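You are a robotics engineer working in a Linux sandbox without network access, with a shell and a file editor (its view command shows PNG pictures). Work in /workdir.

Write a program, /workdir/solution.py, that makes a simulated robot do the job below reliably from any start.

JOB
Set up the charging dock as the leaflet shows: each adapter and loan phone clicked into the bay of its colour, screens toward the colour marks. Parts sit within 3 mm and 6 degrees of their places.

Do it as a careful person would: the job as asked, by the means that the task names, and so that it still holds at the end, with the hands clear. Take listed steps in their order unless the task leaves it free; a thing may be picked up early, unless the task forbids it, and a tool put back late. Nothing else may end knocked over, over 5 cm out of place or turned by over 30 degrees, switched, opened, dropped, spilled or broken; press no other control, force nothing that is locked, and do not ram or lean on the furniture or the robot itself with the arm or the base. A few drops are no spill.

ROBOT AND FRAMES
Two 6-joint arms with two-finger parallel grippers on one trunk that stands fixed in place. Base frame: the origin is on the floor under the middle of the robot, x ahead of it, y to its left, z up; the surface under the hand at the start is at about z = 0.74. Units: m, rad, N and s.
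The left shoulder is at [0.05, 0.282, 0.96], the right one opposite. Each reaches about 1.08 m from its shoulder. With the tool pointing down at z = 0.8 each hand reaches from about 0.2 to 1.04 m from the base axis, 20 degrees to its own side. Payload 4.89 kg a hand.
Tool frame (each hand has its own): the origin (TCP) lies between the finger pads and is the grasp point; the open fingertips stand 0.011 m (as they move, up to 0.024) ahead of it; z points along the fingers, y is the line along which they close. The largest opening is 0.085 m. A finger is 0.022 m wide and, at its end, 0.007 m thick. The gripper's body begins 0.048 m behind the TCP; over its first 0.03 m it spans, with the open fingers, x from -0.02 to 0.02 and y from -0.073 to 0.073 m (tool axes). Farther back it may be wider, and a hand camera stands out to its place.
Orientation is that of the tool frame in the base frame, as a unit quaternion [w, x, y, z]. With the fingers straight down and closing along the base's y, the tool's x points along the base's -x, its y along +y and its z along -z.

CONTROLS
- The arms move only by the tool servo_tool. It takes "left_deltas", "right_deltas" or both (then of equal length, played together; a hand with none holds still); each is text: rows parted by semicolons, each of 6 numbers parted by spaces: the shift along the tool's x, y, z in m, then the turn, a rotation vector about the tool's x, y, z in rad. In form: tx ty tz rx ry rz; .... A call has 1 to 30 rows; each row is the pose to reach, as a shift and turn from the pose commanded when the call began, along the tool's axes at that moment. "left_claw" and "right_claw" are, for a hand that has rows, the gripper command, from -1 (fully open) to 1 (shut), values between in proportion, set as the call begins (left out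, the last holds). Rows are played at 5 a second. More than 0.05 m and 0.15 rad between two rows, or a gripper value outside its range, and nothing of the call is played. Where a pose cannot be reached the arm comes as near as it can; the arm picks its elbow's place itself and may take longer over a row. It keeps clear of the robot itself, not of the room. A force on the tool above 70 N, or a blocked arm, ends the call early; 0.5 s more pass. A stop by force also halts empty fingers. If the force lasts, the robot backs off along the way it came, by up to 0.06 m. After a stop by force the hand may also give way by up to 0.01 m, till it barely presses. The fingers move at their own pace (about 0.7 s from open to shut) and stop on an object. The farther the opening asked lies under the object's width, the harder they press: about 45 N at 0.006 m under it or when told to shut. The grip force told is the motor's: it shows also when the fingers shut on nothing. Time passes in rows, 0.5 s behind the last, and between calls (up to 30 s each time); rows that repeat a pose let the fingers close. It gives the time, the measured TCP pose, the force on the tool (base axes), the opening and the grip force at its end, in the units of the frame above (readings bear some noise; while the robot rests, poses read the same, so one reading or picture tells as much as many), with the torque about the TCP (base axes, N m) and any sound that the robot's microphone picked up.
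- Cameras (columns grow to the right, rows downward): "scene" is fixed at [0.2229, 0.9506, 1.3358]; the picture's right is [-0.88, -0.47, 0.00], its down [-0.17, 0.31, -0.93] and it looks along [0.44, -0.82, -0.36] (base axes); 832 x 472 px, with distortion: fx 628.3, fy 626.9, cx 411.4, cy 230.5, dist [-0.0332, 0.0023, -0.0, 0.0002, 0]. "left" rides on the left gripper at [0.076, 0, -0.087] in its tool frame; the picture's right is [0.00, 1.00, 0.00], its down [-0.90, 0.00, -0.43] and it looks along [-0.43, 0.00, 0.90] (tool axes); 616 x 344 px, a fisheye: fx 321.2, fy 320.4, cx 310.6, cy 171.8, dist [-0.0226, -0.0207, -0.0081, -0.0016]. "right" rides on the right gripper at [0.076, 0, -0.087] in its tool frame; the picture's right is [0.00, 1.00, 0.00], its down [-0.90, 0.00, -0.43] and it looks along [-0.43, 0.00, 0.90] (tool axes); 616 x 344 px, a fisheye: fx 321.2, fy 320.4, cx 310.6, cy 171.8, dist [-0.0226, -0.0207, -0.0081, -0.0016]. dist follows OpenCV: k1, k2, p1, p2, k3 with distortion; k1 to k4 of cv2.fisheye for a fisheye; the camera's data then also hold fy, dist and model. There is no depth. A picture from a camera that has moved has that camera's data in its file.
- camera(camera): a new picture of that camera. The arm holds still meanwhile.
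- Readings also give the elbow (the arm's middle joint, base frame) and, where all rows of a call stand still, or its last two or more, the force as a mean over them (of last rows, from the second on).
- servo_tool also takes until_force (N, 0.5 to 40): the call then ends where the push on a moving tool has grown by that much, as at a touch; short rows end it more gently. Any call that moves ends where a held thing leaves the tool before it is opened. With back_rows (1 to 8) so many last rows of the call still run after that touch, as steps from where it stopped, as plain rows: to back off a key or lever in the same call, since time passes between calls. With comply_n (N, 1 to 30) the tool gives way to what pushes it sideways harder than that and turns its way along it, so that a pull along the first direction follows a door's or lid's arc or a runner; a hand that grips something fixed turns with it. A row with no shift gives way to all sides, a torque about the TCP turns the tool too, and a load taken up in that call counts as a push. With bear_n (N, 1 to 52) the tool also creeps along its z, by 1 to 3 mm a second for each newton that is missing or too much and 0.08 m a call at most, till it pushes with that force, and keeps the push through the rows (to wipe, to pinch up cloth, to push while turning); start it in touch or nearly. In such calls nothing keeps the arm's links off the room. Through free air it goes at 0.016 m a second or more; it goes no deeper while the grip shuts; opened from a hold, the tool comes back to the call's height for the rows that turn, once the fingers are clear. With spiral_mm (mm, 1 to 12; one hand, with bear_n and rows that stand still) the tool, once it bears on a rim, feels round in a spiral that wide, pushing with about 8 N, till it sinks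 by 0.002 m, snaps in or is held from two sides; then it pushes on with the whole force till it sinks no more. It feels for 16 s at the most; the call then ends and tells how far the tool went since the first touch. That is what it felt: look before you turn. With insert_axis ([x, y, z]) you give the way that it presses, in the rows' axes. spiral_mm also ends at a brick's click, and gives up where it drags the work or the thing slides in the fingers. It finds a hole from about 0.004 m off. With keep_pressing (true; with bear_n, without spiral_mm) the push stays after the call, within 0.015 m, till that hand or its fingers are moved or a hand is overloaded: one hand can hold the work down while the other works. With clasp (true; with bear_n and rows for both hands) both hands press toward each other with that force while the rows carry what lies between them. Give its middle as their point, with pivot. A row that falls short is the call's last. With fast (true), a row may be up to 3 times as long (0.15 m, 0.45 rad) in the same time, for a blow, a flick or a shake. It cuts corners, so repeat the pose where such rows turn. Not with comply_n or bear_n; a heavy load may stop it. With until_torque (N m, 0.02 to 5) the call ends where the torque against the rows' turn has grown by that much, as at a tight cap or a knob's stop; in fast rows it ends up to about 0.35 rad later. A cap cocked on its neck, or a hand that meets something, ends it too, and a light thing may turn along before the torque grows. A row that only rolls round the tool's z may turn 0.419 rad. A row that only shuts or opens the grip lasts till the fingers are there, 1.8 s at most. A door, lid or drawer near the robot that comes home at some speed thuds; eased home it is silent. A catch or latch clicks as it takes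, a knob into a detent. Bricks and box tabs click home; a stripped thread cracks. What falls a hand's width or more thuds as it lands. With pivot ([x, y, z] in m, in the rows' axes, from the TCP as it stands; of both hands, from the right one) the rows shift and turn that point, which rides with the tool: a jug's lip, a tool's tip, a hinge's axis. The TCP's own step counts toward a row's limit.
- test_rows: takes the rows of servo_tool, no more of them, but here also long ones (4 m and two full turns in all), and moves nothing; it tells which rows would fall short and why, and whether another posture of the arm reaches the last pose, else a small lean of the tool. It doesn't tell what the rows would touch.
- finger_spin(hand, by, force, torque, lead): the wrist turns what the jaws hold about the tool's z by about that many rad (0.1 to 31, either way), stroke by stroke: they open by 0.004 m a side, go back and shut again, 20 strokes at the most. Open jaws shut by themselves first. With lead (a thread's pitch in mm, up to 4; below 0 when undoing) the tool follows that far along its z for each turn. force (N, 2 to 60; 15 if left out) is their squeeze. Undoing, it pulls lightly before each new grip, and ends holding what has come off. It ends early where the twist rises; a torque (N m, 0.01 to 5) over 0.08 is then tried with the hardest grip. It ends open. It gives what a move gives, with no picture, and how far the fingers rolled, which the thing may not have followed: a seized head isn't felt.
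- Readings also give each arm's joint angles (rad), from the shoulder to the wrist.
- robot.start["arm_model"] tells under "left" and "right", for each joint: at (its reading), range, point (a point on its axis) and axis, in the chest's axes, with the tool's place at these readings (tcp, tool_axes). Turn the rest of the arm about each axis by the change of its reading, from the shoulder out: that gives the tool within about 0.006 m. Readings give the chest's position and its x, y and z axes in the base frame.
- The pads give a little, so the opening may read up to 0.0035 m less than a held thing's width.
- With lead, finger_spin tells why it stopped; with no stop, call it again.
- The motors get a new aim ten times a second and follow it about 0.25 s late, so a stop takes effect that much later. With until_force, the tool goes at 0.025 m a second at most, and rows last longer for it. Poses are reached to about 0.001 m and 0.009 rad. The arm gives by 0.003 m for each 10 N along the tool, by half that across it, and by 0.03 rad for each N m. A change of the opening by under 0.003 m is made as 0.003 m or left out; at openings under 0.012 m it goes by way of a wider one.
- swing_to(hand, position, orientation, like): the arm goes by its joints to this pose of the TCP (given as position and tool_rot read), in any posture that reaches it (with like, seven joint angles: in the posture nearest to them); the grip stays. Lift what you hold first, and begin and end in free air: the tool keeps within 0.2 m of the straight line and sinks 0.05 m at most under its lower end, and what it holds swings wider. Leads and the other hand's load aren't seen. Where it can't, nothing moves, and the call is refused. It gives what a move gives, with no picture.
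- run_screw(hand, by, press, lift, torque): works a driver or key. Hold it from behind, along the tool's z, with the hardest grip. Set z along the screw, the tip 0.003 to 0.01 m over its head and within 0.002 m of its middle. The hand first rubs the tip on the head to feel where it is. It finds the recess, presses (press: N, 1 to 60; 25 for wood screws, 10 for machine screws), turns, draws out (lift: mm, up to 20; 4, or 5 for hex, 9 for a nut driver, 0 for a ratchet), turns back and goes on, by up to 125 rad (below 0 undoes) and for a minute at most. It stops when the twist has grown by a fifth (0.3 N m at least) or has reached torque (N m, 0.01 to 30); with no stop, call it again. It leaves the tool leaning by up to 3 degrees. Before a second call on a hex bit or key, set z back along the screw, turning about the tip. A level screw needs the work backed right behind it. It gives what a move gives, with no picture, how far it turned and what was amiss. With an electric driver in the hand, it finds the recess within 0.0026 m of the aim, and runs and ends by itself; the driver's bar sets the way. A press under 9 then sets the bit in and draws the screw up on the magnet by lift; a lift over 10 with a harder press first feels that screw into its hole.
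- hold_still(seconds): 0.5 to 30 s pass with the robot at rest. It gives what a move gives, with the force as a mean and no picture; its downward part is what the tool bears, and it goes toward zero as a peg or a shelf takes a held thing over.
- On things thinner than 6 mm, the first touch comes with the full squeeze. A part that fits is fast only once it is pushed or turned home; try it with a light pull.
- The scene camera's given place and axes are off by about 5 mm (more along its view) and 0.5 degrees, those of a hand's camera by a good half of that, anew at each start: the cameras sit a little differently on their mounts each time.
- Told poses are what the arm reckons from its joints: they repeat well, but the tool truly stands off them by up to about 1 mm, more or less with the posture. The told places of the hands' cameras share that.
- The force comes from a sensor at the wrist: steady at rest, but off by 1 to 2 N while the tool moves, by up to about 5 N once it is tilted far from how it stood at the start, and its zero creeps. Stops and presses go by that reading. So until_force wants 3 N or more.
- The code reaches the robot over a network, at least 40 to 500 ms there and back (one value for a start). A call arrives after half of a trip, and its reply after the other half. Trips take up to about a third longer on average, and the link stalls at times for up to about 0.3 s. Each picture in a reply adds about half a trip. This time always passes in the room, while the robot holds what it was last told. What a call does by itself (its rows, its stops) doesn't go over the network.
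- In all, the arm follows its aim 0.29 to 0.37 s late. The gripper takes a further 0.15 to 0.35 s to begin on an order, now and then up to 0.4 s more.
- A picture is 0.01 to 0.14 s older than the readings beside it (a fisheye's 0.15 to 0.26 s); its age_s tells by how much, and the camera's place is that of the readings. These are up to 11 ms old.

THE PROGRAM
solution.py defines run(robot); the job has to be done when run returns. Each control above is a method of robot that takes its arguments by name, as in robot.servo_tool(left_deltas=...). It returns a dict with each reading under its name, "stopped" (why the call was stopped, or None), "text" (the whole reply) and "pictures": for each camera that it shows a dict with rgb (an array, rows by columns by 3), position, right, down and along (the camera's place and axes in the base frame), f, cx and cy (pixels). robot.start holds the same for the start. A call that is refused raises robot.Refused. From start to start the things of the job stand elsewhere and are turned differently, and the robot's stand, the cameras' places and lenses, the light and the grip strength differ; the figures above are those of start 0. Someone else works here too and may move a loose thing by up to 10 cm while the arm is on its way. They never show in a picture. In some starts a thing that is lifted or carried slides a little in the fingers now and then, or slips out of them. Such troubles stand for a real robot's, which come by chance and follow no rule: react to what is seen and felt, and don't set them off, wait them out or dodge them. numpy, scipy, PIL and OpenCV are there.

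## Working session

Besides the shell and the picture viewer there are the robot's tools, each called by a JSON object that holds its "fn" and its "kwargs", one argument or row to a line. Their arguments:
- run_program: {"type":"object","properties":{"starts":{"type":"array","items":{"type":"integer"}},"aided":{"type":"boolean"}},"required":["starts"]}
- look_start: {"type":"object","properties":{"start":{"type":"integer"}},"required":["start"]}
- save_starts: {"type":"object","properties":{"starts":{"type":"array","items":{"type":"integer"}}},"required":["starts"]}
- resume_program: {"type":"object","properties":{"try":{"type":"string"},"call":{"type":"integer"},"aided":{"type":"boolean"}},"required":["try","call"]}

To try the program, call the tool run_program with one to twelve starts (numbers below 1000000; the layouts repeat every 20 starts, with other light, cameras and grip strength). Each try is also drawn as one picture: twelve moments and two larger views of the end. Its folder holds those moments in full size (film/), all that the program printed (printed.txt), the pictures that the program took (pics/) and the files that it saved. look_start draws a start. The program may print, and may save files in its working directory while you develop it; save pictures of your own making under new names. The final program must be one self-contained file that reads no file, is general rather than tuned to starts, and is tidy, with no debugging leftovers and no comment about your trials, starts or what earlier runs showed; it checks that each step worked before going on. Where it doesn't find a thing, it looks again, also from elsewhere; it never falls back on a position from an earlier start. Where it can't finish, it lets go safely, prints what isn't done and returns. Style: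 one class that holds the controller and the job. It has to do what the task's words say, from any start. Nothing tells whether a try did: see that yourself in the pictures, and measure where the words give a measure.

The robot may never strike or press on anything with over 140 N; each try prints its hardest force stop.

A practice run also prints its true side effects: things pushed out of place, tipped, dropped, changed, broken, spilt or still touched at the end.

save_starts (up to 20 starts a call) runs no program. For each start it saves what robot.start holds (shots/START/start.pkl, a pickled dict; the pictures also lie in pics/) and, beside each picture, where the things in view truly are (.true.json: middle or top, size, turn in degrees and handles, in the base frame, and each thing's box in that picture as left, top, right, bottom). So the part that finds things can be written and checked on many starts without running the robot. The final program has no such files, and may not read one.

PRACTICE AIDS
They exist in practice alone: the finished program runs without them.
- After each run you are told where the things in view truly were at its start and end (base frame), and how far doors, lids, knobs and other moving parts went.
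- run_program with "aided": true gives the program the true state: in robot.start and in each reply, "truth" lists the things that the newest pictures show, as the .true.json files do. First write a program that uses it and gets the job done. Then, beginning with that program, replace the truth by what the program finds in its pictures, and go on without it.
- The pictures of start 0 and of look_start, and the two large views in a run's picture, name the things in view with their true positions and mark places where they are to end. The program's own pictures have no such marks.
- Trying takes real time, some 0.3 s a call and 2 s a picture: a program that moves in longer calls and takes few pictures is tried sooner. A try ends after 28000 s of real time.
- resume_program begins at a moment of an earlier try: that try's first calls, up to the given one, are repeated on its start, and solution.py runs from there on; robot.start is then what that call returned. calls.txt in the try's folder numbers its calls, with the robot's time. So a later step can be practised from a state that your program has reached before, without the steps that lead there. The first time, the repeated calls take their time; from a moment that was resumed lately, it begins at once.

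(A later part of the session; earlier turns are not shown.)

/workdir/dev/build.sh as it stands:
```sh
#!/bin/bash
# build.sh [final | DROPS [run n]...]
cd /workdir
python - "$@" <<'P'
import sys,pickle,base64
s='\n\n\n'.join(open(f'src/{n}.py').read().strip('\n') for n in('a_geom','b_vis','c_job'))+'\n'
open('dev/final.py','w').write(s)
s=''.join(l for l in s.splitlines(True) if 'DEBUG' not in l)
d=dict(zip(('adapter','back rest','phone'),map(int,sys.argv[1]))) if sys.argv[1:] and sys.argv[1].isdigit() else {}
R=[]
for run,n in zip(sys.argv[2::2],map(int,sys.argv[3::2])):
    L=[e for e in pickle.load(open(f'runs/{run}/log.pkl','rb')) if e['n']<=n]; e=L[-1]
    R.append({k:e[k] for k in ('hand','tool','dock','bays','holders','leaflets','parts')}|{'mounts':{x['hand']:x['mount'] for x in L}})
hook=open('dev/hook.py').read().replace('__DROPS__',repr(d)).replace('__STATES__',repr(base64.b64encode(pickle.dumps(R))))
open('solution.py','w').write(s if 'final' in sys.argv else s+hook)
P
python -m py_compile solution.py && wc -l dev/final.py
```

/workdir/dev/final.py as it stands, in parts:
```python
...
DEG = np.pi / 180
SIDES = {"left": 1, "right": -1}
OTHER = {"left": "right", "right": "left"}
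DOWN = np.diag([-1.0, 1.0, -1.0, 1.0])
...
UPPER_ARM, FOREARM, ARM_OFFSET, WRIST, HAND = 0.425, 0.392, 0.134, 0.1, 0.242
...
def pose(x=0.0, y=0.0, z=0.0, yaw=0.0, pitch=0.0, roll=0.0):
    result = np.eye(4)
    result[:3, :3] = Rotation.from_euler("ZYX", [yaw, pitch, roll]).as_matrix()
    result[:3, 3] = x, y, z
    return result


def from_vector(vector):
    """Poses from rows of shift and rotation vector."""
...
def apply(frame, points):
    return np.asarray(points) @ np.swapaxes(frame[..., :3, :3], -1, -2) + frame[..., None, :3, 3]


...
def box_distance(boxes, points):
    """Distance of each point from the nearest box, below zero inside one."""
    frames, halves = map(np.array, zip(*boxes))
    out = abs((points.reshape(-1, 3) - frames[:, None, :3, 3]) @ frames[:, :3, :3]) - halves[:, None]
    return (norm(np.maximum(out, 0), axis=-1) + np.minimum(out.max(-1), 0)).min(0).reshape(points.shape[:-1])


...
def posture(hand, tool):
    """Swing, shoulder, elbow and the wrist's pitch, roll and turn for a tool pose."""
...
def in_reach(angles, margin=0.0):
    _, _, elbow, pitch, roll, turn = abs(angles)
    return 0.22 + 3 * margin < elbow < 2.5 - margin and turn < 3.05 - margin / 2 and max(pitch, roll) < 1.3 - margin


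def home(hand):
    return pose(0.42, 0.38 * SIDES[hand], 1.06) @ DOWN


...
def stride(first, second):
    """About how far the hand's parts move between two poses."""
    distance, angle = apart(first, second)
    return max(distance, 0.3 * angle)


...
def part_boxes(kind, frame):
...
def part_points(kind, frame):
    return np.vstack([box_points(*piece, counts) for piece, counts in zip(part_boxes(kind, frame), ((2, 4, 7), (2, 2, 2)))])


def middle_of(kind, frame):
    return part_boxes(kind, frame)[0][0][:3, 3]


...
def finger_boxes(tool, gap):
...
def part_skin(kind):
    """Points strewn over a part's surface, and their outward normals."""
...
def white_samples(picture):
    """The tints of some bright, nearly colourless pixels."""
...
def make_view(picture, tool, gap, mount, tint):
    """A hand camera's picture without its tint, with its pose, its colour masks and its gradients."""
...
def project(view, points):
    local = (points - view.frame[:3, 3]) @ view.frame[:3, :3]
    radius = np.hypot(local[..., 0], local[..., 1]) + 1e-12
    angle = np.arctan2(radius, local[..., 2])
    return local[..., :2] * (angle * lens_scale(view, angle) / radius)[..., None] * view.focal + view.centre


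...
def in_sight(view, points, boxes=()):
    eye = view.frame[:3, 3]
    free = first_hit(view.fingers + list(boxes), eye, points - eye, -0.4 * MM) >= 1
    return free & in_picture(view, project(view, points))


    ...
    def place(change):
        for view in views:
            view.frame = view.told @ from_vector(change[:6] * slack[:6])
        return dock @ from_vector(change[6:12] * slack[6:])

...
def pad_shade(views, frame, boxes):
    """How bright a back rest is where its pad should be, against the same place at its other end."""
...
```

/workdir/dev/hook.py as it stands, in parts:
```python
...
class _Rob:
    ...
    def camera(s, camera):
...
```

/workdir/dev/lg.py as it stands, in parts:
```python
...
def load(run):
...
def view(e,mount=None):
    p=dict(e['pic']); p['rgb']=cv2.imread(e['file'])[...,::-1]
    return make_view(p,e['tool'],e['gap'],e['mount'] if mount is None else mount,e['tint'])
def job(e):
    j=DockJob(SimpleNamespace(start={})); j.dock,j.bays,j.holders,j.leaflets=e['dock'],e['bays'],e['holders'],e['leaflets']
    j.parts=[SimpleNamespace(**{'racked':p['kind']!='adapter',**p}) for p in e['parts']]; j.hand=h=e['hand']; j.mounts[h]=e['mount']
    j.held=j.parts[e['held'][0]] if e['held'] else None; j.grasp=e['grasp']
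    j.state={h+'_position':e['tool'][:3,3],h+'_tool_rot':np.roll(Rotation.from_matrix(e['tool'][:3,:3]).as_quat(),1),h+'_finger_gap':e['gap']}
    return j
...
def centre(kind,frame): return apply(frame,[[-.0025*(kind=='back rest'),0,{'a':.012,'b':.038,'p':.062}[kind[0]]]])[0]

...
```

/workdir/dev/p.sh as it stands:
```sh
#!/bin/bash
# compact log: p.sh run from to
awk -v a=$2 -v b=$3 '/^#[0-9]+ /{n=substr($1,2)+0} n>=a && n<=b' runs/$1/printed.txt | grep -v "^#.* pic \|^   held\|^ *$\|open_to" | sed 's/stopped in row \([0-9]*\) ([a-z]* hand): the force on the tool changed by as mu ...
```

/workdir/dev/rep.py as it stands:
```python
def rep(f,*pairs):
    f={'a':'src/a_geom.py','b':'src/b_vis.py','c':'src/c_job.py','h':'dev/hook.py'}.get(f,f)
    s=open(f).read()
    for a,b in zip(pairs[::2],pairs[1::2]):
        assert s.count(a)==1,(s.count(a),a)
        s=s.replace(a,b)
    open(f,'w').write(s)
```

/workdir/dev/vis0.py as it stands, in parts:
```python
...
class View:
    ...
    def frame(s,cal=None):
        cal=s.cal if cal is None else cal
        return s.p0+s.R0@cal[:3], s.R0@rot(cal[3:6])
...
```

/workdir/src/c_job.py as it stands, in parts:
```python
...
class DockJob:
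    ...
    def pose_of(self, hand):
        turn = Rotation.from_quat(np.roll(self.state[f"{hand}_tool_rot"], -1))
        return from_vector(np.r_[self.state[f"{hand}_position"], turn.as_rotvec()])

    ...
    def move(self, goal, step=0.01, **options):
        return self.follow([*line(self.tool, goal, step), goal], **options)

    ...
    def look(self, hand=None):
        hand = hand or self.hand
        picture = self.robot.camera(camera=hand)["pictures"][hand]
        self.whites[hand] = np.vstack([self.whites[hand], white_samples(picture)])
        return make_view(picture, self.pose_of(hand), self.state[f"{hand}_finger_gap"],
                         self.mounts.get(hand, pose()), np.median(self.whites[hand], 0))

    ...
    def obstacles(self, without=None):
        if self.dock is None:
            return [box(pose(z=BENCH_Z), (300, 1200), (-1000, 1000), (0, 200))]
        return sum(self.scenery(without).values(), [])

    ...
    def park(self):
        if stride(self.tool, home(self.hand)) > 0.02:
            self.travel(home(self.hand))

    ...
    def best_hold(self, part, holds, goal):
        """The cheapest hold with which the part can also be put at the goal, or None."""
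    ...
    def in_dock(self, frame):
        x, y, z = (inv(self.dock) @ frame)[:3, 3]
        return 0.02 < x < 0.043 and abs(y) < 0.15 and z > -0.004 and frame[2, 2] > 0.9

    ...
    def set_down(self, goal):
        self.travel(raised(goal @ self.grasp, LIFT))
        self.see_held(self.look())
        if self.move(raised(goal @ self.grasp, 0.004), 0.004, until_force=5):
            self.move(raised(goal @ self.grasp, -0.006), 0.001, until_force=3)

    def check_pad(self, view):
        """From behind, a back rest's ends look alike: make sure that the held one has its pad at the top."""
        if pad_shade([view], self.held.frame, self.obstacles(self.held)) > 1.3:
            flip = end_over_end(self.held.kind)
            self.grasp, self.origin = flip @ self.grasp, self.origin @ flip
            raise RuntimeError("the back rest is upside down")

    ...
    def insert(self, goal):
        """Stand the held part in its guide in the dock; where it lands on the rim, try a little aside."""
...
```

```bash
cd /workdir && dev/p.sh 021_start0 736 760 | cut -c1-150; echo; dev/p.sh 021_start0 660 683 | cut -c1-150; ls runs/021_start0/pics | grep -E "^0*39[5-9]_"
```

```text
== PLAN back rest left w 48 gap 60 bite 5.0 cost 7.11 tilts 45 45 VIA [ 38. 132.   0.   0.  -0. 180.] 1.7s
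#738 travel l  [0.7274, -0.0593, 0.8093] [2.2, -0.5, 1.9] 0.0605   
   see_part back rest [-0.   1.4 -0.2 -0.6  0.   0. ] q 0.83 TRUE [ 0.3 -0.4  0.5] 90/90
#740 pick l  [0.7267, -0.057, 0.7996] [2.2, -0.4, 2.3] 0.0605   
#741 pick l {'uf': 5} [0.7265, -0.0571, 0.7644] [2.0, -0.2, 2.4] 0.0605   
   see_part back rest [-0.  -0.5  0.7  0.2  0.  -0. ] q 0.83 TRUE [0.5 0.5 0.6] 90/90
#743 pick l {'left_claw': 1.0} [0.7264, -0.057, 0.7644] [2.0, -0.3, 2.3] 0.0479   
#744 pick l {'uf': 15} [0.7265, -0.0567, 0.8092] [2.4, -0.2, 1.4] 0.0479   TRUE [ 0.7  0.8 -0.2] 90/90
   see_held back rest [ 0.   0.1 -0.5  0.2 -0.   0. ] [0.79 0.83]
#746 travel l  [0.7237, -0.0553, 0.8893] [2.4, -0.3, 1.3] 0.0479   TRUE [ 0.2  1.  -0.4] 90/90
#747 travel l  [0.7293, -0.0725, 0.875] [0.1, -0.7, -1.4] 0.0479   TRUE [-0.3  0.5 -0.4] 1/0
#748 travel l  [0.7304, -0.0726, 0.8364] [0.4, -0.3, -0.9] 0.0479   TRUE [-0.5  0.5 -0.7] 0/0
   pad_shade 1.00
#750 travel l  [0.7236, -0.0707, 0.9118] [0.5, -0.6, -1.5] 0.0479   TRUE [ 0.3  0.6 -0.1] 0/0
#751 travel l  [0.7529, 0.0551, 0.8274] [1.8, -0.6, 1.0] 0.0479   TRUE [ 0.1 -0.1 -0.8] 0/0
   pad_shade 1.00
   see_held back rest [ 0.4  0.1 -1.   0.  -0.1 -0.1] [0.77 0.73]
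Setback: there is no free way for the left hand.
#753 travel l  [0.7317, -0.0436, 0.8405] [2.4, -0.2, 1.4] 0.0479   TRUE [-0.1 -0.4 -0.4] 86/86
#754 travel l  [0.7254, -0.0581, 0.8494] [2.7, -0.3, 1.2] 0.0479   TRUE [-0.2  0.2 -0.6] 90/90
#755 travel l  [0.7251, -0.0585, 0.8094] [2.2, -0.5, 1.5] 0.0479   TRUE [-0.1 -0.4 -0.8] 90/90
   see_held back rest [-0.  -0.2  0.7 -0.   0.   0. ] [0.78 0.8 ]
#757 set_down l {'uf': 5} [0.7269, -0.0582, 0.7685] [2.1, -0.4, 2.1] 0.0479   TRUE [-0.1  0.8 -0.7] 90/90
#758 set_down l {'uf': 3} [0.7254, -0.0581, 0.7646] [2.5, -0.4, 2.9] 0.0479 STOP8  TRUE [0.4 0.7 0.2] 90/90
#759 let_go l {'uf': 3} [0.7253, -0.0581, 0.7645] [2.8, -0.4, 3.6] 0.0479 STOP3  TRUE [0.3 0.7 0.2] 90/90
   LOSE back rest is put down q 0.80 TRUE [ 0.3 -0.3 44.2] 90/90

#660 insert r {'uf': 6} [0.8561, 0.0814, 0.8074] [-0.3, 1.1, 0.0] 0.0479   TRUE [-1.1 -0.1  2.1] 0/0
#661 insert r {'uf': 8} [0.8568, 0.0817, 0.7915] [0.1, 0.6, 1.1] 0.0479 STOP17TRUE [-0.8  0.6  2. ] 0/0
#663 release r  [0.8568, 0.0818, 0.8366] [0.2, 0.5, -0.1] 0.0569   
#664 travel r  [0.7235, -0.0915, 1.0517] [-0.2, -0.4, -0.5] 0.0569   
== PLAN back rest right w 48 gap 60 bite 1.9 cost 11.65 tilts 45 45  1.4s
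#667 travel r  [0.7708, -0.0994, 0.809] [0.5, 1.5, 0.0] 0.0608   
   see_part back rest [ 0.  -0.2 -0.5 -0.  -0.  -0. ] q 0.80 TRUE [-0.  -0.5  0.9] 90/90
#669 pick r  [0.7704, -0.0985, 0.7983] [0.3, 1.4, 0.1] 0.0608   
#670 pick r {'uf': 5} [0.7706, -0.0988, 0.7657] [0.2, 1.8, 0.4] 0.0608   
   see_part back rest [ 0.  -0.  -0.1 -0.3 -0.   0. ] q 0.64 TRUE [-0.2 -0.6  0.9] 90/90
#672 pick r {'uf': 3} [0.7709, -0.0988, 0.7609] [0.3, 1.7, 0.7] 0.0608 STOP9
#673 pick r  [0.7708, -0.0988, 0.7621] [0.4, 1.3, 0.2] 0.0608   
#674 pick r {'right_claw': 1.0} [0.7706, -0.099, 0.763] [0.2, 1.7, 2.7] 0.0479   
#675 pick r {'uf': 15} [0.7703, -0.0991, 0.8067] [0.1, 1.5, -0.9] 0.0479   TRUE [ 0.4 -0.5  0.2] 90/90
   see_held back rest [ 0.   0.3 -0.3  0.2 -0.  -0. ] [0.84 0.88]
#677 travel r  [0.77, -0.0994, 0.8418] [0.3, 1.0, -0.8] 0.0479   TRUE [-0.5 -0.5  0.1] 90/90
#678 travel r  [0.7453, 0.054, 0.915] [0.1, 0.5, -0.5] 0.0479   TRUE [-1.2  0.1  0.7] 0/0
#679 travel r  [0.7489, 0.0557, 0.842] [-0.1, 0.7, -0.2] 0.0479   TRUE [-1.   0.3  1.5] 1/0
   pad_shade 0.29
   see_held back rest [ 0.2  0.1 -1.   0.3  0.2 -0. ] [0.64 0.66]
Setback: there is no free way for the right hand.
#681 travel r  [0.7468, 0.0543, 0.9154] [0.2, 0.6, -0.4] 0.0479   TRUE [-1.2 -0.2  2.1] 1/0
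#682 travel r  [0.7641, 0.0169, 0.8696] [-0.2, 0.8, 0.2] 0.0 stopped in row 8 (right hand): the held thing left the tool; the commanded   TRUE [ 96.8 
   LOSE back rest slipped out of the fingers q 0.66 TRUE [-10.2  31.2 -23.9] 1/25
396_right.json
396_right.png
398_right.json
398_right.png
```

```bash
cd /workdir && cat > dev/t30.py <<'E'
from lg import *
# all check_pad pictures of runs: counts, shade and truth
for run in sorted(sum([glob.glob(f'runs/{a}*') for a in sys.argv[1:]],[])):
    run=run[5:]
    try: L=load(run)
    except Exception as x: print(run,x); continue
    for e in L:
        if 'inspect_rest' in e['tag'] and e['held']:
            j=job(e); p=j.held; v=view(e)
            t=min([x for x in e['truth'] or [] if x['name'].endswith('back rest')],key=lambda x:norm(x['centre']-centre(p.kind,p.frame)),default={'tilt':-1})
            eye=inv(p.frame)@v.frame
            if eye[0,3]>0 and norm(eye[:3,3])<.2: continue
            if norm(eye[:3,3])>.2 or t['tilt']>90: print(run,e['n'],e['hand'],'shade %.2f'%pad_shade([v],p.frame,j.obstacles(p)),'tilt',t['tilt'],'eye',(eye[:3,3]*1000).round(),'px',project(v,centre(p.kind,p.frame)).round(),'gap',e['gap'])
E
OMP_NUM_THREADS=1 python dev/t30.py 018 019 020 021 2>&1 | cut -c1-140
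```

```text
019_start14 518 right shade 0.30 tilt 0 eye [-262.  180.  309.] px [522. 210.] gap 0.0851
019_start16 502 left shade 0.43 tilt 0 eye [-259. -178.  301.] px [ 95. 209.] gap 0.0849
019_start16 606 left shade 0.42 tilt 1 eye [-259. -174.  306.] px [ 94. 207.] gap 0.0849
019_start16 679 left shade 0.45 tilt 1 eye [-260. -175.  304.] px [ 96. 208.] gap 0.0849
019_start17 446 left shade 0.50 tilt 1 eye [-260. -174.  306.] px [ 94. 206.] gap 0.0853
019_start17 556 left shade 0.39 tilt 0 eye [-258. -172.  310.] px [ 96. 205.] gap 0.0853
019_start18 474 right shade 0.39 tilt 0 eye [-257.  172.  305.] px [524. 207.] gap 0.0848
019_start4 398 left shade 0.28 tilt 0 eye [-263. -178.  313.] px [ 98. 205.] gap 0.0848
020_start12 465 left shade 0.34 tilt 0 eye [-264. -172.  300.] px [ 92. 208.] gap 0.0853
020_start14 441 left shade 0.26 tilt 0 eye [-257. -176.  312.] px [ 98. 205.] gap 0.0851
020_start17 717 left shade 0.38 tilt 1 eye [-258. -172.  311.] px [ 96. 206.] gap 0.0853
020_start7 370 left shade 0.30 tilt 0 eye [-260. -174.  309.] px [ 97. 206.] gap 0.0852
021_start0 396 right shade 1.00 tilt 180 eye [-293.  387.  365.] px [478. 292.] gap 0.0565
021_start0 421 left shade 0.77 tilt 171 eye [-77.  -3. 160.] px [317. 203.] gap 0.0479
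021_start0 639 left shade 1.00 tilt 1 eye [-391. -385.  367.] px [102. 285.] gap 0.0853
021_start0 749 right shade 1.00 tilt 0 eye [-290.  385.  368.] px [480. 291.] gap 0.085
021_start0 915 left shade 1.00 tilt 0 eye [-386. -386.  370.] px [102. 285.] gap 0.0853
021_start0 971 left shade 1.00 tilt 0 eye [-386. -390.  367.] px [102. 286.] gap 0.0853
021_start0 1028 left shade 1.00 tilt 0 eye [-387. -390.  365.] px [102. 286.] gap 0.0853
021_start0 1129 right shade 1.00 tilt 0 eye [-291.  385.  367.] px [479. 292.] gap 0.0853
021_start0 1186 right shade 1.00 tilt 0 eye [-292.  385.  365.] px [478. 292.] gap 0.0853
021_start0 1233 left shade 1.00 tilt 0 eye [-388. -388.  368.] px [101. 285.] gap 0.0853
021_start0 1436 left shade 1.00 tilt 1 eye [-386. -387.  370.] px [101. 285.] gap 0.0853
021_start19 485 left shade 0.30 tilt 0 eye [-341. -184.  363.] px [ 77. 191.] gap 0.0853
021_start19 651 right shade 0.32 tilt 0 eye [-338.  184.  359.] px [542. 193.] gap 0.0568
021_start19 748 right shade 2.47 tilt 180 eye [-340.  182.  359.] px [543. 194.] gap 0.0848
021_start19 800 right shade 2.25 tilt 179 eye [-340.  183.  357.] px [542. 193.] gap 0.0848
021_start19 924 right shade 2.31 tilt 177 eye [-338.  184.  360.] px [543. 194.] gap 0.056
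021_start19 978 left shade 0.29 tilt 0 eye [-340. -189.  361.] px [ 77. 190.] gap 0.0848
021_start2 386 right shade 2.10 tilt 179 eye [-387.  286.  362.] px [541. 241.] gap 0.0851
021_start2 441 right shade 2.30 tilt 180 eye [-390.  283.  360.] px [542. 240.] gap 0.0851
021_start2 541 right shade 2.41 tilt 180 eye [-386.  284.  363.] px [540. 243.] gap 0.0851
021_start2 691 left shade 2.45 tilt 179 eye [-291. -287.  360.] px [123. 252.] gap 0.0847
021_start2 747 left shade 1.64 tilt 180 eye [-290. -286.  359.] px [123. 251.] gap 0.0847
021_start2 803 left shade 1.97 tilt 179 eye [-287. -286.  363.] px [123. 250.] gap 0.0847
021_start2 860 left shade 2.17 tilt 177 eye [-289. -288.  361.] px [122. 251.] gap 0.0847
021_start2 917 left shade 0.28 tilt 1 eye [-287. -285.  364.] px [122. 252.] gap 0.0847
021_start2 981 right shade 0.32 tilt 1 eye [-392.  283.  359.] px [541. 241.] gap 0.0566
021_start2 1040 right shade 0.34 tilt 0 eye [-389.  283.  360.] px [542. 242.] gap 0.0851
021_start2 1098 right shade 0.38 tilt 4 eye [-386.  285.  363.] px [540. 242.] gap 0.0851
021_start2 1154 right shade 0.33 tilt 0 eye [-386.  287.  361.] px [541. 242.] gap 0.0851
021_start2 1256 right shade 0.31 tilt 0 eye [-385.  286.  364.] px [541. 242.] gap 0.0851
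021_start2 1314 right shade 0.34 tilt 0 eye [-388.  283.  361.] px [541. 242.] gap 0.0851
021_start2 1391 right shade 0.33 tilt 0 eye [-386.  285.  363.] px [540. 242.] gap 0.0851
021_start2 1448 right shade 0.33 tilt 0 eye [-385.  287.  363.] px [542. 241.] gap 0.0851
021_start2 1549 right shade 0.33 tilt 0 eye [-388.  282.  362.] px [541. 242.] gap 0.0851
021_start5 580 right shade 0.35 tilt 0 eye [-439.  240.  360.] px [569. 218.] gap 0.0852
021_start5 679 right shade 0.35 tilt 2 eye [-438.  239.  364.] px [569. 217.] gap 0.0852
021_start8 356 left shade 1.00 tilt 179 eye [-391. -339.  362.] px [ 89. 265.] gap 0.0849
021_start8 395 left shade 1.05 tilt 171 eye [-79.   1. 156.] px [308. 214.] gap 0.048
021_start8 742 left shade 1.00 tilt 1 eye [-391. -339.  365.] px [ 89. 265.] gap 0.0849
021_start9 429 left shade 0.30 tilt 1 eye [-340. -241.  367.] px [ 91. 221.] gap 0.0852
```

```bash
cd /workdir && for r in runs/019* runs/020* runs/021*; do awk -v r=${r#runs/} '/== PLAN/{p=$0; np++} /left the tool/{sub(/== PLAN /,"",p); print r, $1,$2, "plan#" np, substr(p,1,70), "|", prev} /^#/{prev=$1" "$2}' $r/printed.txt; done | sed 's/  */ /g' | cut -c1-150; for r in runs/019* runs/020* runs/021*; do echo -n "${r#runs/}:$(grep -c '== PLAN' $r/printed.txt) "; done; dev/p.sh 021_start0 497 501 | cut -c1-170;  dev/p.sh 021_start0 800 803 | cut -c1-170; dev/p.sh 021_start0 865 869 | cut -c1-170
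```

```text
019_start16 #119 travel plan#2 white adapter left w 26 gap 38 area 41 cost 7.83 tilts 60 30 VIA [-75. | #118 pic
019_start16 #553 travel plan#17 back rest right w 48 gap 60 area 109 cost 0.27 tilts 1 0 0.1s | #552 travel
019_start16 #632 travel plan#19 back rest right w 48 gap 60 area 109 cost 0.69 tilts 1 0 0.0s | #631 pic
019_start16 #786 travel plan#24 white phone left w 58 gap 70 area 252 cost 0.90 tilts 20 20 0.0s | #785 pic
019_start18 #251 finish plan#6 green adapter right w 26 gap 32 area 113 cost 2.12 tilts 0 0 0.2s | #250 press
021_start0 #500 travel plan#13 back rest left w 48 gap 60 bite 5.0 cost 7.11 tilts 45 45 VIA [ 38. 13 | #499 pic
021_start0 #682 travel plan#17 back rest right w 48 gap 60 bite 1.9 cost 11.65 tilts 45 45 1.4s | #681 travel
021_start0 #803 travel plan#20 back rest right w 48 gap 60 bite 11.0 cost 0.93 tilts 21 20 0.1s | #802 travel
021_start0 #869 travel plan#22 back rest left w 48 gap 60 bite 5.0 cost 7.32 tilts 45 45 VIA [ 38. 13 | #868 travel
021_start0 #1082 travel plan#26 back rest right w 48 gap 60 bite 5.0 cost 7.51 tilts 45 45 VIA [ 38. 1 | #1081 pic
021_start0 #1187 travel plan#28 back rest left w 48 gap 60 bite 5.0 cost 7.59 tilts 45 45 VIA [ 38. 13 | #1186 pic
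021_start0 #1334 pick plan#31 yellow phone left w 58 gap 70 bite 6.4 cost 6.25 tilts 15 15 VIA [ -38 | #1333 pick
021_start0 #1708 travel plan#39 back rest right w 48 gap 60 bite 1.9 cost 11.99 tilts 45 45 1.4s | #1707 travel
021_start0 #1756 travel plan#40 back rest right w 48 gap 60 bite 2.0 cost 12.39 tilts 60 30 1.6s | #1755 travel
021_start19 #184 travel plan#4 white adapter right w 26 gap 38 bite 6.4 cost 7.65 tilts 60 30 VIA [-7 | #183 travel
021_start19 #264 travel plan#6 green adapter right w 26 gap 38 bite 6.4 cost 7.47 tilts 60 30 VIA [-7 | #263 travel
021_start19 #368 travel plan#10 white adapter right w 26 gap 38 bite 9.5 cost 0.55 tilts 0 0 0.1s | #367 pic
021_start19 #437 travel plan#12 back rest right w 48 gap 60 bite 10.8 cost 0.21 tilts 1 0 0.4s | #436 pic
021_start19 #586 pick plan#16 back rest right w 48 gap 54 bite 2.2 cost 10.33 tilts 15 15 VIA [-69. | #585 pick
021_start19 #1240 pick plan#34 white phone left w 58 gap 70 bite 10.7 cost 0.40 tilts 0 0 0.1s | #1239 pick
021_start2 #102 travel plan#2 white adapter left w 26 gap 38 bite 9.5 cost 0.60 tilts 0 0 0.1s | #101 pic
021_start2 #592 pick plan#14 back rest right w 48 gap 60 bite 1.9 cost 11.13 tilts 37 45 VIA [ 38. | #591 pick
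021_start2 #1320 travel plan#29 back rest left w 48 gap 60 bite 5.0 cost 7.12 tilts 45 45 VIA [ 38. 13 | #1319 travel
021_start2 #1503 travel plan#33 back rest left w 48 gap 60 bite 5.0 cost 7.12 tilts 45 45 VIA [ 38. 13 | #1502 pic
021_start5 #135 finish plan#2 white adapter left w 26 gap 38 bite 9.5 cost 0.97 tilts 0 0 0.1s | #134 press
021_start5 #250 finish plan#5 green adapter left w 26 gap 38 bite 9.5 cost 0.63 tilts 0 0 0.1s | #249 press
021_start9 #867 pick plan#22 green phone right w 58 gap 70 bite 8.7 cost 5.88 tilts 53 45 1.7s | #866 pick
019_start14:18 019_start15:18 019_start16:31 019_start17:17 019_start18:17 019_start4:18 020_start12:21 020_start14:19 020_start15:21 020_start17:26 020_start7:19 020_start8:34 021_start0:40 021_start19:36 021_start2:34 021_start5:29 021_start8:26 021_start9:27 #497 pick l {'left_claw': 1.0} [0.7285, -0.0584, 0.7635] [2.1, 0.0, 2.6] 0.0479   
#498 pick l {'uf': 15} [0.7286, -0.0585, 0.8084] [2.1, -0.2, 1.4] 0.0479   TRUE [ 0.2 -0.1 -0.4] 90/90
   see_held back rest [-5.7  0.3 -0.   0.1 -0.   0. ] [0.7  0.88]
#500 travel l  [0.7255, -0.0557, 0.8891] [2.4, -0.2, 2.0] 0.0367 stopped in row 5 (left hand): the held thing left the tool; the commanded p  TRUE [  39.5  -23.9 -119.3] 
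   LOSE back rest slipped out of the fingers q 0.88 TRUE [  3.5  -2.9 -75.3] 90/90
Setback: the back rest slipped out of the fingers.
#800 pick r {'uf': 15} [0.8489, -0.3051, 0.8656] [-0.1, -0.2, -0.9] 0.0479   TRUE [ 2.4 -1.   0.3] 1/1
   see_held back rest [ 2.6 -0.  -0.5  0.  -0.9  0. ] [0.68 0.79]
#802 travel r  [0.758, 0.0523, 0.8846] [-0.2, 0.0, -0.7] 0.0479   TRUE [ 0.1 -0.3  0.9] 1/0
#803 travel r  [0.7647, 0.0552, 0.8448] [-0.2, -0.3, -0.3] 0.0349 stopped in row 3 (right hand): the held thing left the tool; the commanded   TRUE [-11.8   9.8 -67.3] 90
   LOSE back rest slipped out of the fingers q 0.79 TRUE [112.2  26.8 -20.3] 1/0
Setback: the back rest slipped out of the fingers.
#865 pick l {'left_claw': 1.0} [0.7257, -0.0584, 0.7638] [2.1, -0.2, 2.2] 0.0479   
#866 pick l {'uf': 15} [0.7257, -0.058, 0.8092] [2.2, -0.3, 1.5] 0.0479   TRUE [0.3 0.6 0.5] 90/90
   see_held back rest [ 0.   0.  -0.1 -0.1 -0.  -0. ] [0.73 0.75]
#868 travel l  [0.7221, -0.0556, 0.8892] [2.0, -0.5, 1.6] 0.0479   TRUE [-0.2  0.   0.5] 90/90
#869 travel l  [0.7257, -0.0727, 0.8332] [0.3, -0.3, -0.1] 0.0061 stopped in row 17 (left hand): the held thing left the tool; the commanded   TRUE [ 22.1  24.2 -67.6] 90
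   LOSE back rest slipped out of the fingers q 0.75 TRUE [ 11.1  37.2 -22.6] 90/24
Setback: the back rest slipped out of the fingers.
```

```bash
cd /workdir && python - <<'E'
import sys; sys.path.insert(0,'dev')
from rep import rep
rep('c','''            with suppress(RuntimeError):
                self.set_down(self.origin)
''','''            with suppress(RuntimeError):
                self.set_down(self.origin)
                self.held.frame, self.held = self.origin, None
''',
'''    def first_move(self, part, place, stages, grips=()):''','''    def is_taken(self, part, place):
        """Whether another loose part is in the way of a part at this place."""
        boxes = [part_boxes(other.kind, other.frame)[0] for other in self.parts if other is not part and not other.bay]
        return bool(boxes) and box_distance(boxes, apply(place, part_skin(part.kind)[0])).min() < 0.001

    def first_move(self, part, place, stages, grips=()):''',
'''            hold = self.best_hold(part, holds, goal)
            if hold and''','''            hold = not self.is_taken(part, goal) and self.best_hold(part, holds, goal)
            if hold and''',
'''part.racked] // 2, part.racked, part.frame[0, 3])):''','''part.racked] // 2, part.racked, not self.in_dock(part.frame),
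                part.frame[0, 3])):''')
rep('a','''    return pose(0.42, 0.38 * SIDES[hand], 1.06) @ DOWN''','''    return pose(0.43, 0.38 * SIDES[hand], 1.07, pitch=-15 * DEG) @ DOWN''')
E
dev/build.sh 222; cat dev/mc.py | head -50; cat > dev/t31.py <<'E'
from lg import *
import json
for h in SIDES: print(posture(h,home(h)), in_reach(posture(h,home(h))))
L=load('021_start0'); e=[e for e in L if e['n']==396][0]; v=view(e); cam=inv(e['tool'])@v.frame
for dx in (.68,.72,.76,.8,.86):
  out=[]
  for dy in (-.08,0,.08):
    for h,side in SIDES.items():
        o=OTHER[h]; v.frame=home(o)@cam; v.fingers=finger_boxes(home(o),.057); dock=pose(dx,dy,.754); n=0; px=[]
        for z in (0.03, 0.08, 0.14):
          for yaw in (90, 105):
            for y in (0.04, 0.12):
                f=dock@pose(-0.108, -y * side, z, yaw * side * DEG)
                n+=pad_shade([v],f,[])!=1; px.append(project(v,centre('back rest',f)))
        out.append((n,*px[0].round().astype(int).tolist()))
  print(dx,[tuple(map(int,o)) for o in out])
E
OMP_NUM_THREADS=1 python dev/t31.py; grep -h "mount" runs/01[3-9]*/printed.txt runs/02*/printed.txt | sed 's/.*\] \[//' | awk '{print int($1/10)*10, int($2/10)*10}' | sort -n | uniq | tr '\n' ';'
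```

```text
1503 dev/final.py
# planner Monte Carlo: mc.py mode(stand|a|b|p) first count
from lg import *
import multiprocessing as mp
def scene(seed,mode):
    r=np.random.default_rng(seed); j=DockJob(SimpleNamespace(start={}))
    j.dock=pose(r.choice([.64,.69,.74,.79,.79,.84]),r.choice([-.1,-.05,0,.05,.1]),.754); j.bays=dict(zip(COLOURS,(1.5-np.arange(4))*BAY_PITCH))
    j.leaflets=[j.dock@pose(r.uniform(.105,.13),r.uniform(0,.1),-.014,r.uniform(-4,4)*DEG)]
    for s in (1,-1):
        while True:
            h=j.dock@pose(r.uniform(-.07,.06),s*r.uniform(.24,.33),-.002,r.normal(0,14)*DEG)
            if box_distance(dock_boxes(j.dock)+leaflet_boxes(j.leaflets[0]),box_points(*holder_boxes(h)[0],(20,9,2))).min()>.003: break
        j.holders.append(h)
    kind={'stand':'adapter','a':'adapter','b':'back rest','p':'phone'}[mode]; k=list(KINDS).index(kind); done=r.integers(4) if mode!='stand' else 3
    cols=list(r.permutation(list(COLOURS)))
    for i,kd in enumerate(KINDS):
        for n,c in enumerate(cols):
            p=new_part(kd,None if i==1 else c)
            if i<k or i==k and n<done: p.frame,p.bay=j.seat(kd,c),c
            elif i==k and n==done: part=p; continue
            elif i: p.frame,p.racked=j.holders[2-i]@pose(HOLDER_SLOTS[n]),True
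            else: continue
            j.parts.append(p)
    boxes=[b for s,bs in j.scenery().items() if s!='bench' for b in bs]
    while True:
        att=pose(yaw=r.uniform(0,6.3))@pose(pitch=r.choice([-1,1])*np.pi/2*(mode!='stand'))
        x,y,_=apply(j.dock,[[r.uniform(-.17,.16) if mode=='stand' else r.uniform(-.14,.1),r.uniform(-.38,.38),0]])[0]
        part.frame=set_on(kind,att,x,y,BENCH_Z)
        if mode=='a' and box_distance(dock_boxes(j.dock),middle_of(kind,part.frame))<0: part.frame=set_on(kind,att,x,y,.7545)
        P=box_points(*part_boxes(kind,part.frame)[0],(3,12,20))
        if box_distance(boxes,P).min()>.0002 and (mode!='stand' or box_distance(j.scenery()['wood']+leaflet_boxes(j.leaflets[0]),P).min()>.008): break
    j.parts.append(part); return j,part
def at_home(j,h):
    T=home(h.hand); j.hand=h.hand; j.state={h.hand+'_position':T[:3,3],h.hand+'_tool_rot':np.roll(Rotation.from_matrix(T[:3,:3]).as_quat(),1),h.hand+'_finger_gap':h.gap}
def one(seed):
    j,p=scene(seed,sys.argv[1]); t=time.time(); n=0
    while n<5:
        r=j.plan(p); how='plan'
        if not r: r=j.plan_rescue(p); how='rescue'
        if not r: how='NONE'; break
        h,g=r; at_home(j,h)
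        if j.route(raised(p.frame@h.grasp,LIFT)): break
        j.failed_holds.append((h.hand,p.frame@h.grasp,middle_of(p.kind,p.frame))); n+=1; how='NOWAY'
    D=inv(j.dock)@p.frame
    return how,n,seed,(middle_of(p.kind,D)*1000).round().astype(int).tolist(),round(np.arctan2(D[1,1],D[0,1])/DEG)%180,float(j.dock[0,3]),r and round(r[0].bite,1),time.time()-t
if __name__=='__main__':
    R=mp.Pool(2).map(one,range(int(sys.argv[2]),int(sys.argv[2])+int(sys.argv[3])),1)
    print(sys.argv[1],Counter((r[0],r[1]) for r in R),'small',sum(1 for r in R if r[6] and r[6]<3.5),'tmax %.0f'%max(r[-1] for r in R))
    for r in R:
        if r[0].startswith('NO'): print('  ',*r[:-2])
[ 0.32 -0.51  2.21 -0.25 -0.08 -0.31] True
[ 0.32 -0.51  2.21 -0.25 -0.08 -0.31] True
0.68 [(12, 496, 155), (11, 57, 154), (12, 535, 156), (12, 88, 153), (12, 566, 158), (12, 128, 152)]
0.72 [(8, 487, 176), (10, 66, 173), (11, 526, 176), (12, 97, 173), (11, 557, 176), (10, 136, 174)]
0.76 [(6, 478, 195), (12, 75, 190), (8, 516, 194), (10, 106, 191), (12, 548, 193), (8, 145, 193)]
0.8 [(2, 470, 212), (11, 84, 205), (5, 507, 210), (7, 115, 208), (9, 538, 208), (4, 153, 210)]
0.86 [(0, 458, 235), (6, 97, 227), (0, 494, 232), (0, 128, 230), (4, 525, 229), (0, 164, 233)]
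630 0;630 40;630 50;680 -40;680 0;680 100;680 90;730 -40;730 40;780 -50;780 -90;780 0;780 40;780 90;790 -100;830 -100;830 -50;830 50;830 90;
```

```bash
cd /workdir && cat > dev/t31.py <<'E'
from lg import *
L=load('021_start0'); e=[e for e in L if e['n']==396][0]; v=view(e); cam=inv(e['tool'])@v.frame
for pitch,yaw0 in ((15,0),(25,0),(20,20),(25,25),(30,30)):
  H=lambda h: pose(0.45, 0.36 * SIDES[h], 1.07, -yaw0*DEG*SIDES[h],-pitch*DEG) @ DOWN
  print(pitch,yaw0,posture('left',H('left')))
  for dx in (.63,.74,.85):
    out=[]
    for dy in (-.1,0,.1):
      for gap in (.03,.057,.085):
        h,side='left',1
        o=OTHER[h]; v.frame=H(o)@cam; v.fingers=finger_boxes(H(o),gap); dock=pose(dx,dy,.754); n=0; px=[]
        for z in (0.03, 0.08, 0.14):
            for y in (0.04, 0.12):
                f=dock@pose(-0.108, -y * side, z, 90 * side * DEG)
                n+=in_sight(v,part_points('back rest',f)).all(); px.append(project(v,centre('back rest',f)))
        out.append(int(n))
      out.append(tuple(px[0].round().astype(int).tolist()))
    print('  ',dx,out)
E
OMP_NUM_THREADS=1 python dev/t31.py
```

```text
15 0 [ 0.23 -0.43  2.18 -0.26 -0.06 -0.23]
   0.63 [6, 6, 6, (488, 110), 6, 6, 6, (543, 116), 3, 3, 3, (581, 123)]
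   0.74 [2, 1, 3, (465, 176), 5, 4, 4, (517, 176), 6, 6, 5, (557, 176)]
   0.85 [0, 0, 2, (443, 225), 0, 0, 0, (492, 223), 4, 1, 0, (532, 219)]
25 0 [ 0.27 -0.53  2.3  -0.42 -0.11 -0.24]
   0.63 [6, 6, 6, (494, 75), 5, 5, 5, (549, 86), 2, 2, 2, (587, 96)]
   0.74 [5, 4, 5, (467, 138), 6, 5, 6, (520, 142), 6, 6, 6, (559, 145)]
   0.85 [2, 1, 2, (444, 185), 4, 2, 2, (492, 185), 6, 4, 4, (532, 184)]
20 20 [ 0.34 -0.49  2.23 -0.27 -0.22 -0.66]
   0.63 [4, 4, 4, (451, 134), 5, 4, 5, (498, 155), 6, 5, 4, (532, 172)]
   0.74 [1, 2, 4, (408, 187), 1, 1, 1, (456, 200), 1, 1, 1, (493, 211)]
   0.85 [3, 4, 6, (373, 227), 0, 0, 3, (419, 236), 0, 0, 0, (456, 243)]
25 25 [ 0.41 -0.53  2.27 -0.3  -0.32 -0.8 ]
   0.63 [5, 4, 5, (440, 124), 5, 4, 5, (485, 148), 6, 5, 4, (518, 167)]
   0.74 [1, 4, 5, (393, 171), 2, 1, 2, (439, 188), 1, 2, 1, (475, 201)]
   0.85 [3, 6, 6, (355, 208), 0, 3, 6, (399, 219), 0, 0, 1, (436, 229)]
30 30 [ 0.49 -0.57  2.31 -0.3  -0.44 -0.95]
   0.63 [5, 5, 5, (429, 111), 4, 5, 5, (472, 138), 6, 4, 5, (502, 159)]
   0.74 [4, 4, 6, (377, 154), 2, 1, 4, (422, 173), 2, 1, 1, (456, 188)]
   0.85 [6, 6, 6, (336, 187), 0, 3, 6, (380, 201), 0, 0, 3, (416, 212)]
```

```bash
cd /workdir && python - <<'E'
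import sys; sys.path.insert(0,'dev')
from rep import rep
rep('a','''    return pose(0.43, 0.38 * SIDES[hand], 1.07, pitch=-15 * DEG) @ DOWN''','''    return pose(0.42, 0.38 * SIDES[hand], 1.06) @ DOWN''')
rep('c','''    def look(self, hand=None):
        hand = hand or self.hand
        picture = self.robot.camera(camera=hand)["pictures"][hand]
        self.whites[hand] = np.vstack([self.whites[hand], white_samples(picture)])
        return make_view(picture, self.pose_of(hand), self.state[f"{hand}_finger_gap"],
                         self.mounts.get(hand, pose()), np.median(self.whites[hand], 0))
''','''    def look(self):
        hand = self.hand
        picture = self.robot.camera(camera=hand)["pictures"][hand]
        self.whites[hand] = np.vstack([self.whites[hand], white_samples(picture)])
        return make_view(picture, self.tool, self.gap, self.mounts.get(hand, pose()), np.median(self.whites[hand], 0))

    def look_across(self):
        """A picture of the held part from the parked hand, which bends its wrist toward it meanwhile."""
        hand, part = self.hand, self.held
        wrist = home(OTHER[hand]) @ pose(z=-HAND)
        way = middle_of(part.kind, inv(wrist) @ part.frame)
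        self.hand, self.held = OTHER[hand], None
        try:
            self.move(wrist @ from_vector([0, 0, 0, *np.cross((0, 0, 1), way / norm(way))]) @ pose(z=HAND), 0.03)
            view = self.look()
            self.park()
        finally:
            self.hand, self.held = hand, part
        return view
''','self.check_pad(self.look(OTHER[self.hand]))','self.check_pad(self.look_across())',
'''    def pose_of(self, hand):
        turn = Rotation.from_quat(np.roll(self.state[f"{hand}_tool_rot"], -1))
        return from_vector(np.r_[self.state[f"{hand}_position"], turn.as_rotvec()])

    @property
    def tool(self):
        return self.pose_of(self.hand)
''','''    @property
    def tool(self):
        turn = Rotation.from_quat(np.roll(self.state[f"{self.hand}_tool_rot"], -1))
        return from_vector(np.r_[self.state[f"{self.hand}_position"], turn.as_rotvec()])
''')
rep('h','tool=j.pose_of(camera)','tool=j.tool',"key=lambda e: stride(e['tool'], j.pose_of(e['hand']))","key=lambda e: norm(e['tool'][:3, 3] - j.state[e['hand'] + '_position'])")
E
dev/build.sh 222; grep -n "pose_of" src/* dev/hook.py; cat > dev/t31.py <<'E'
from lg import *
L=load('021_start0'); e=[e for e in L if e['n']==396][0]; v=view(e); cam=inv(e['tool'])@v.frame
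for dx in (.63,.74,.85):
    for dy in (-.1,0,.1):
      out=[]
      for gap in (.03,.057,.085):
        h,side='left',1
        o=OTHER[h]; dock=pose(dx,dy,.754); n=0; px=[]
        for z in (0.03, 0.08, 0.14)[::-1]:
            for y in (0.04, 0.12)[::-1]:
                f=dock@pose(-0.108, -y * side, z, 90 * side * DEG)
                wrist = home(o) @ pose(z=-HAND); way = middle_of('back rest', inv(wrist) @ f)
                H=wrist @ from_vector([0, 0, 0, *np.cross((0, 0, 1), way / norm(way))]) @ pose(z=HAND)
                v.frame=H@cam; v.fingers=finger_boxes(H,gap)
                n+=in_sight(v,part_points('back rest',f)).all(); px.append(project(v,centre('back rest',f)))
                if z==.14 and y==.12: d=norm(H[:3,3]-middle_of('back rest',f))
        out.append(int(n))
      print('  ',dx,dy,out,px[0].round(),px[-1].round(),posture(o,H),H[:3,3],'%.2f'%d)
E
OMP_NUM_THREADS=1 python dev/t31.py
```

```text
1513 dev/final.py
   0.63 -0.1 [6, 6, 6] [318. 122.] [319.  92.] [ 0.27 -0.36  2.09 -0.07 -0.47 -0.25] [ 0.46 -0.28  1.09] 0.17
   0.63 0 [6, 6, 6] [331. 112.] [329.  87.] [ 0.27 -0.36  2.08 -0.02 -0.59 -0.26] [ 0.46 -0.25  1.1 ] 0.22
   0.63 0.1 [6, 6, 6] [346. 102.] [340.  82.] [ 0.27 -0.37  2.07  0.03 -0.68 -0.28] [ 0.45 -0.23  1.11] 0.29
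   0.74 -0.1 [6, 6, 6] [322. 120.] [322.  93.] [ 0.27 -0.34  2.13 -0.27 -0.49 -0.2 ] [ 0.5  -0.28  1.1 ] 0.21
   0.74 0 [6, 6, 6] [334. 115.] [331.  90.] [ 0.27 -0.35  2.12 -0.21 -0.61 -0.2 ] [ 0.5  -0.26  1.11] 0.26
   0.74 0.1 [6, 6, 6] [348. 108.] [341.  87.] [ 0.27 -0.35  2.11 -0.15 -0.7  -0.21] [ 0.49 -0.24  1.12] 0.32
   0.85 -0.1 [6, 6, 6] [325. 122.] [325.  96.] [ 0.27 -0.32  2.16 -0.43 -0.49 -0.16] [ 0.54 -0.29  1.11] 0.28
   0.85 0 [6, 6, 6] [337. 119.] [333.  95.] [ 0.27 -0.33  2.15 -0.38 -0.6  -0.15] [ 0.53 -0.27  1.12] 0.32
   0.85 0.1 [6, 6, 6] [349. 115.] [343.  93.] [ 0.27 -0.34  2.14 -0.32 -0.69 -0.15] [ 0.52 -0.25  1.13] 0.37
```

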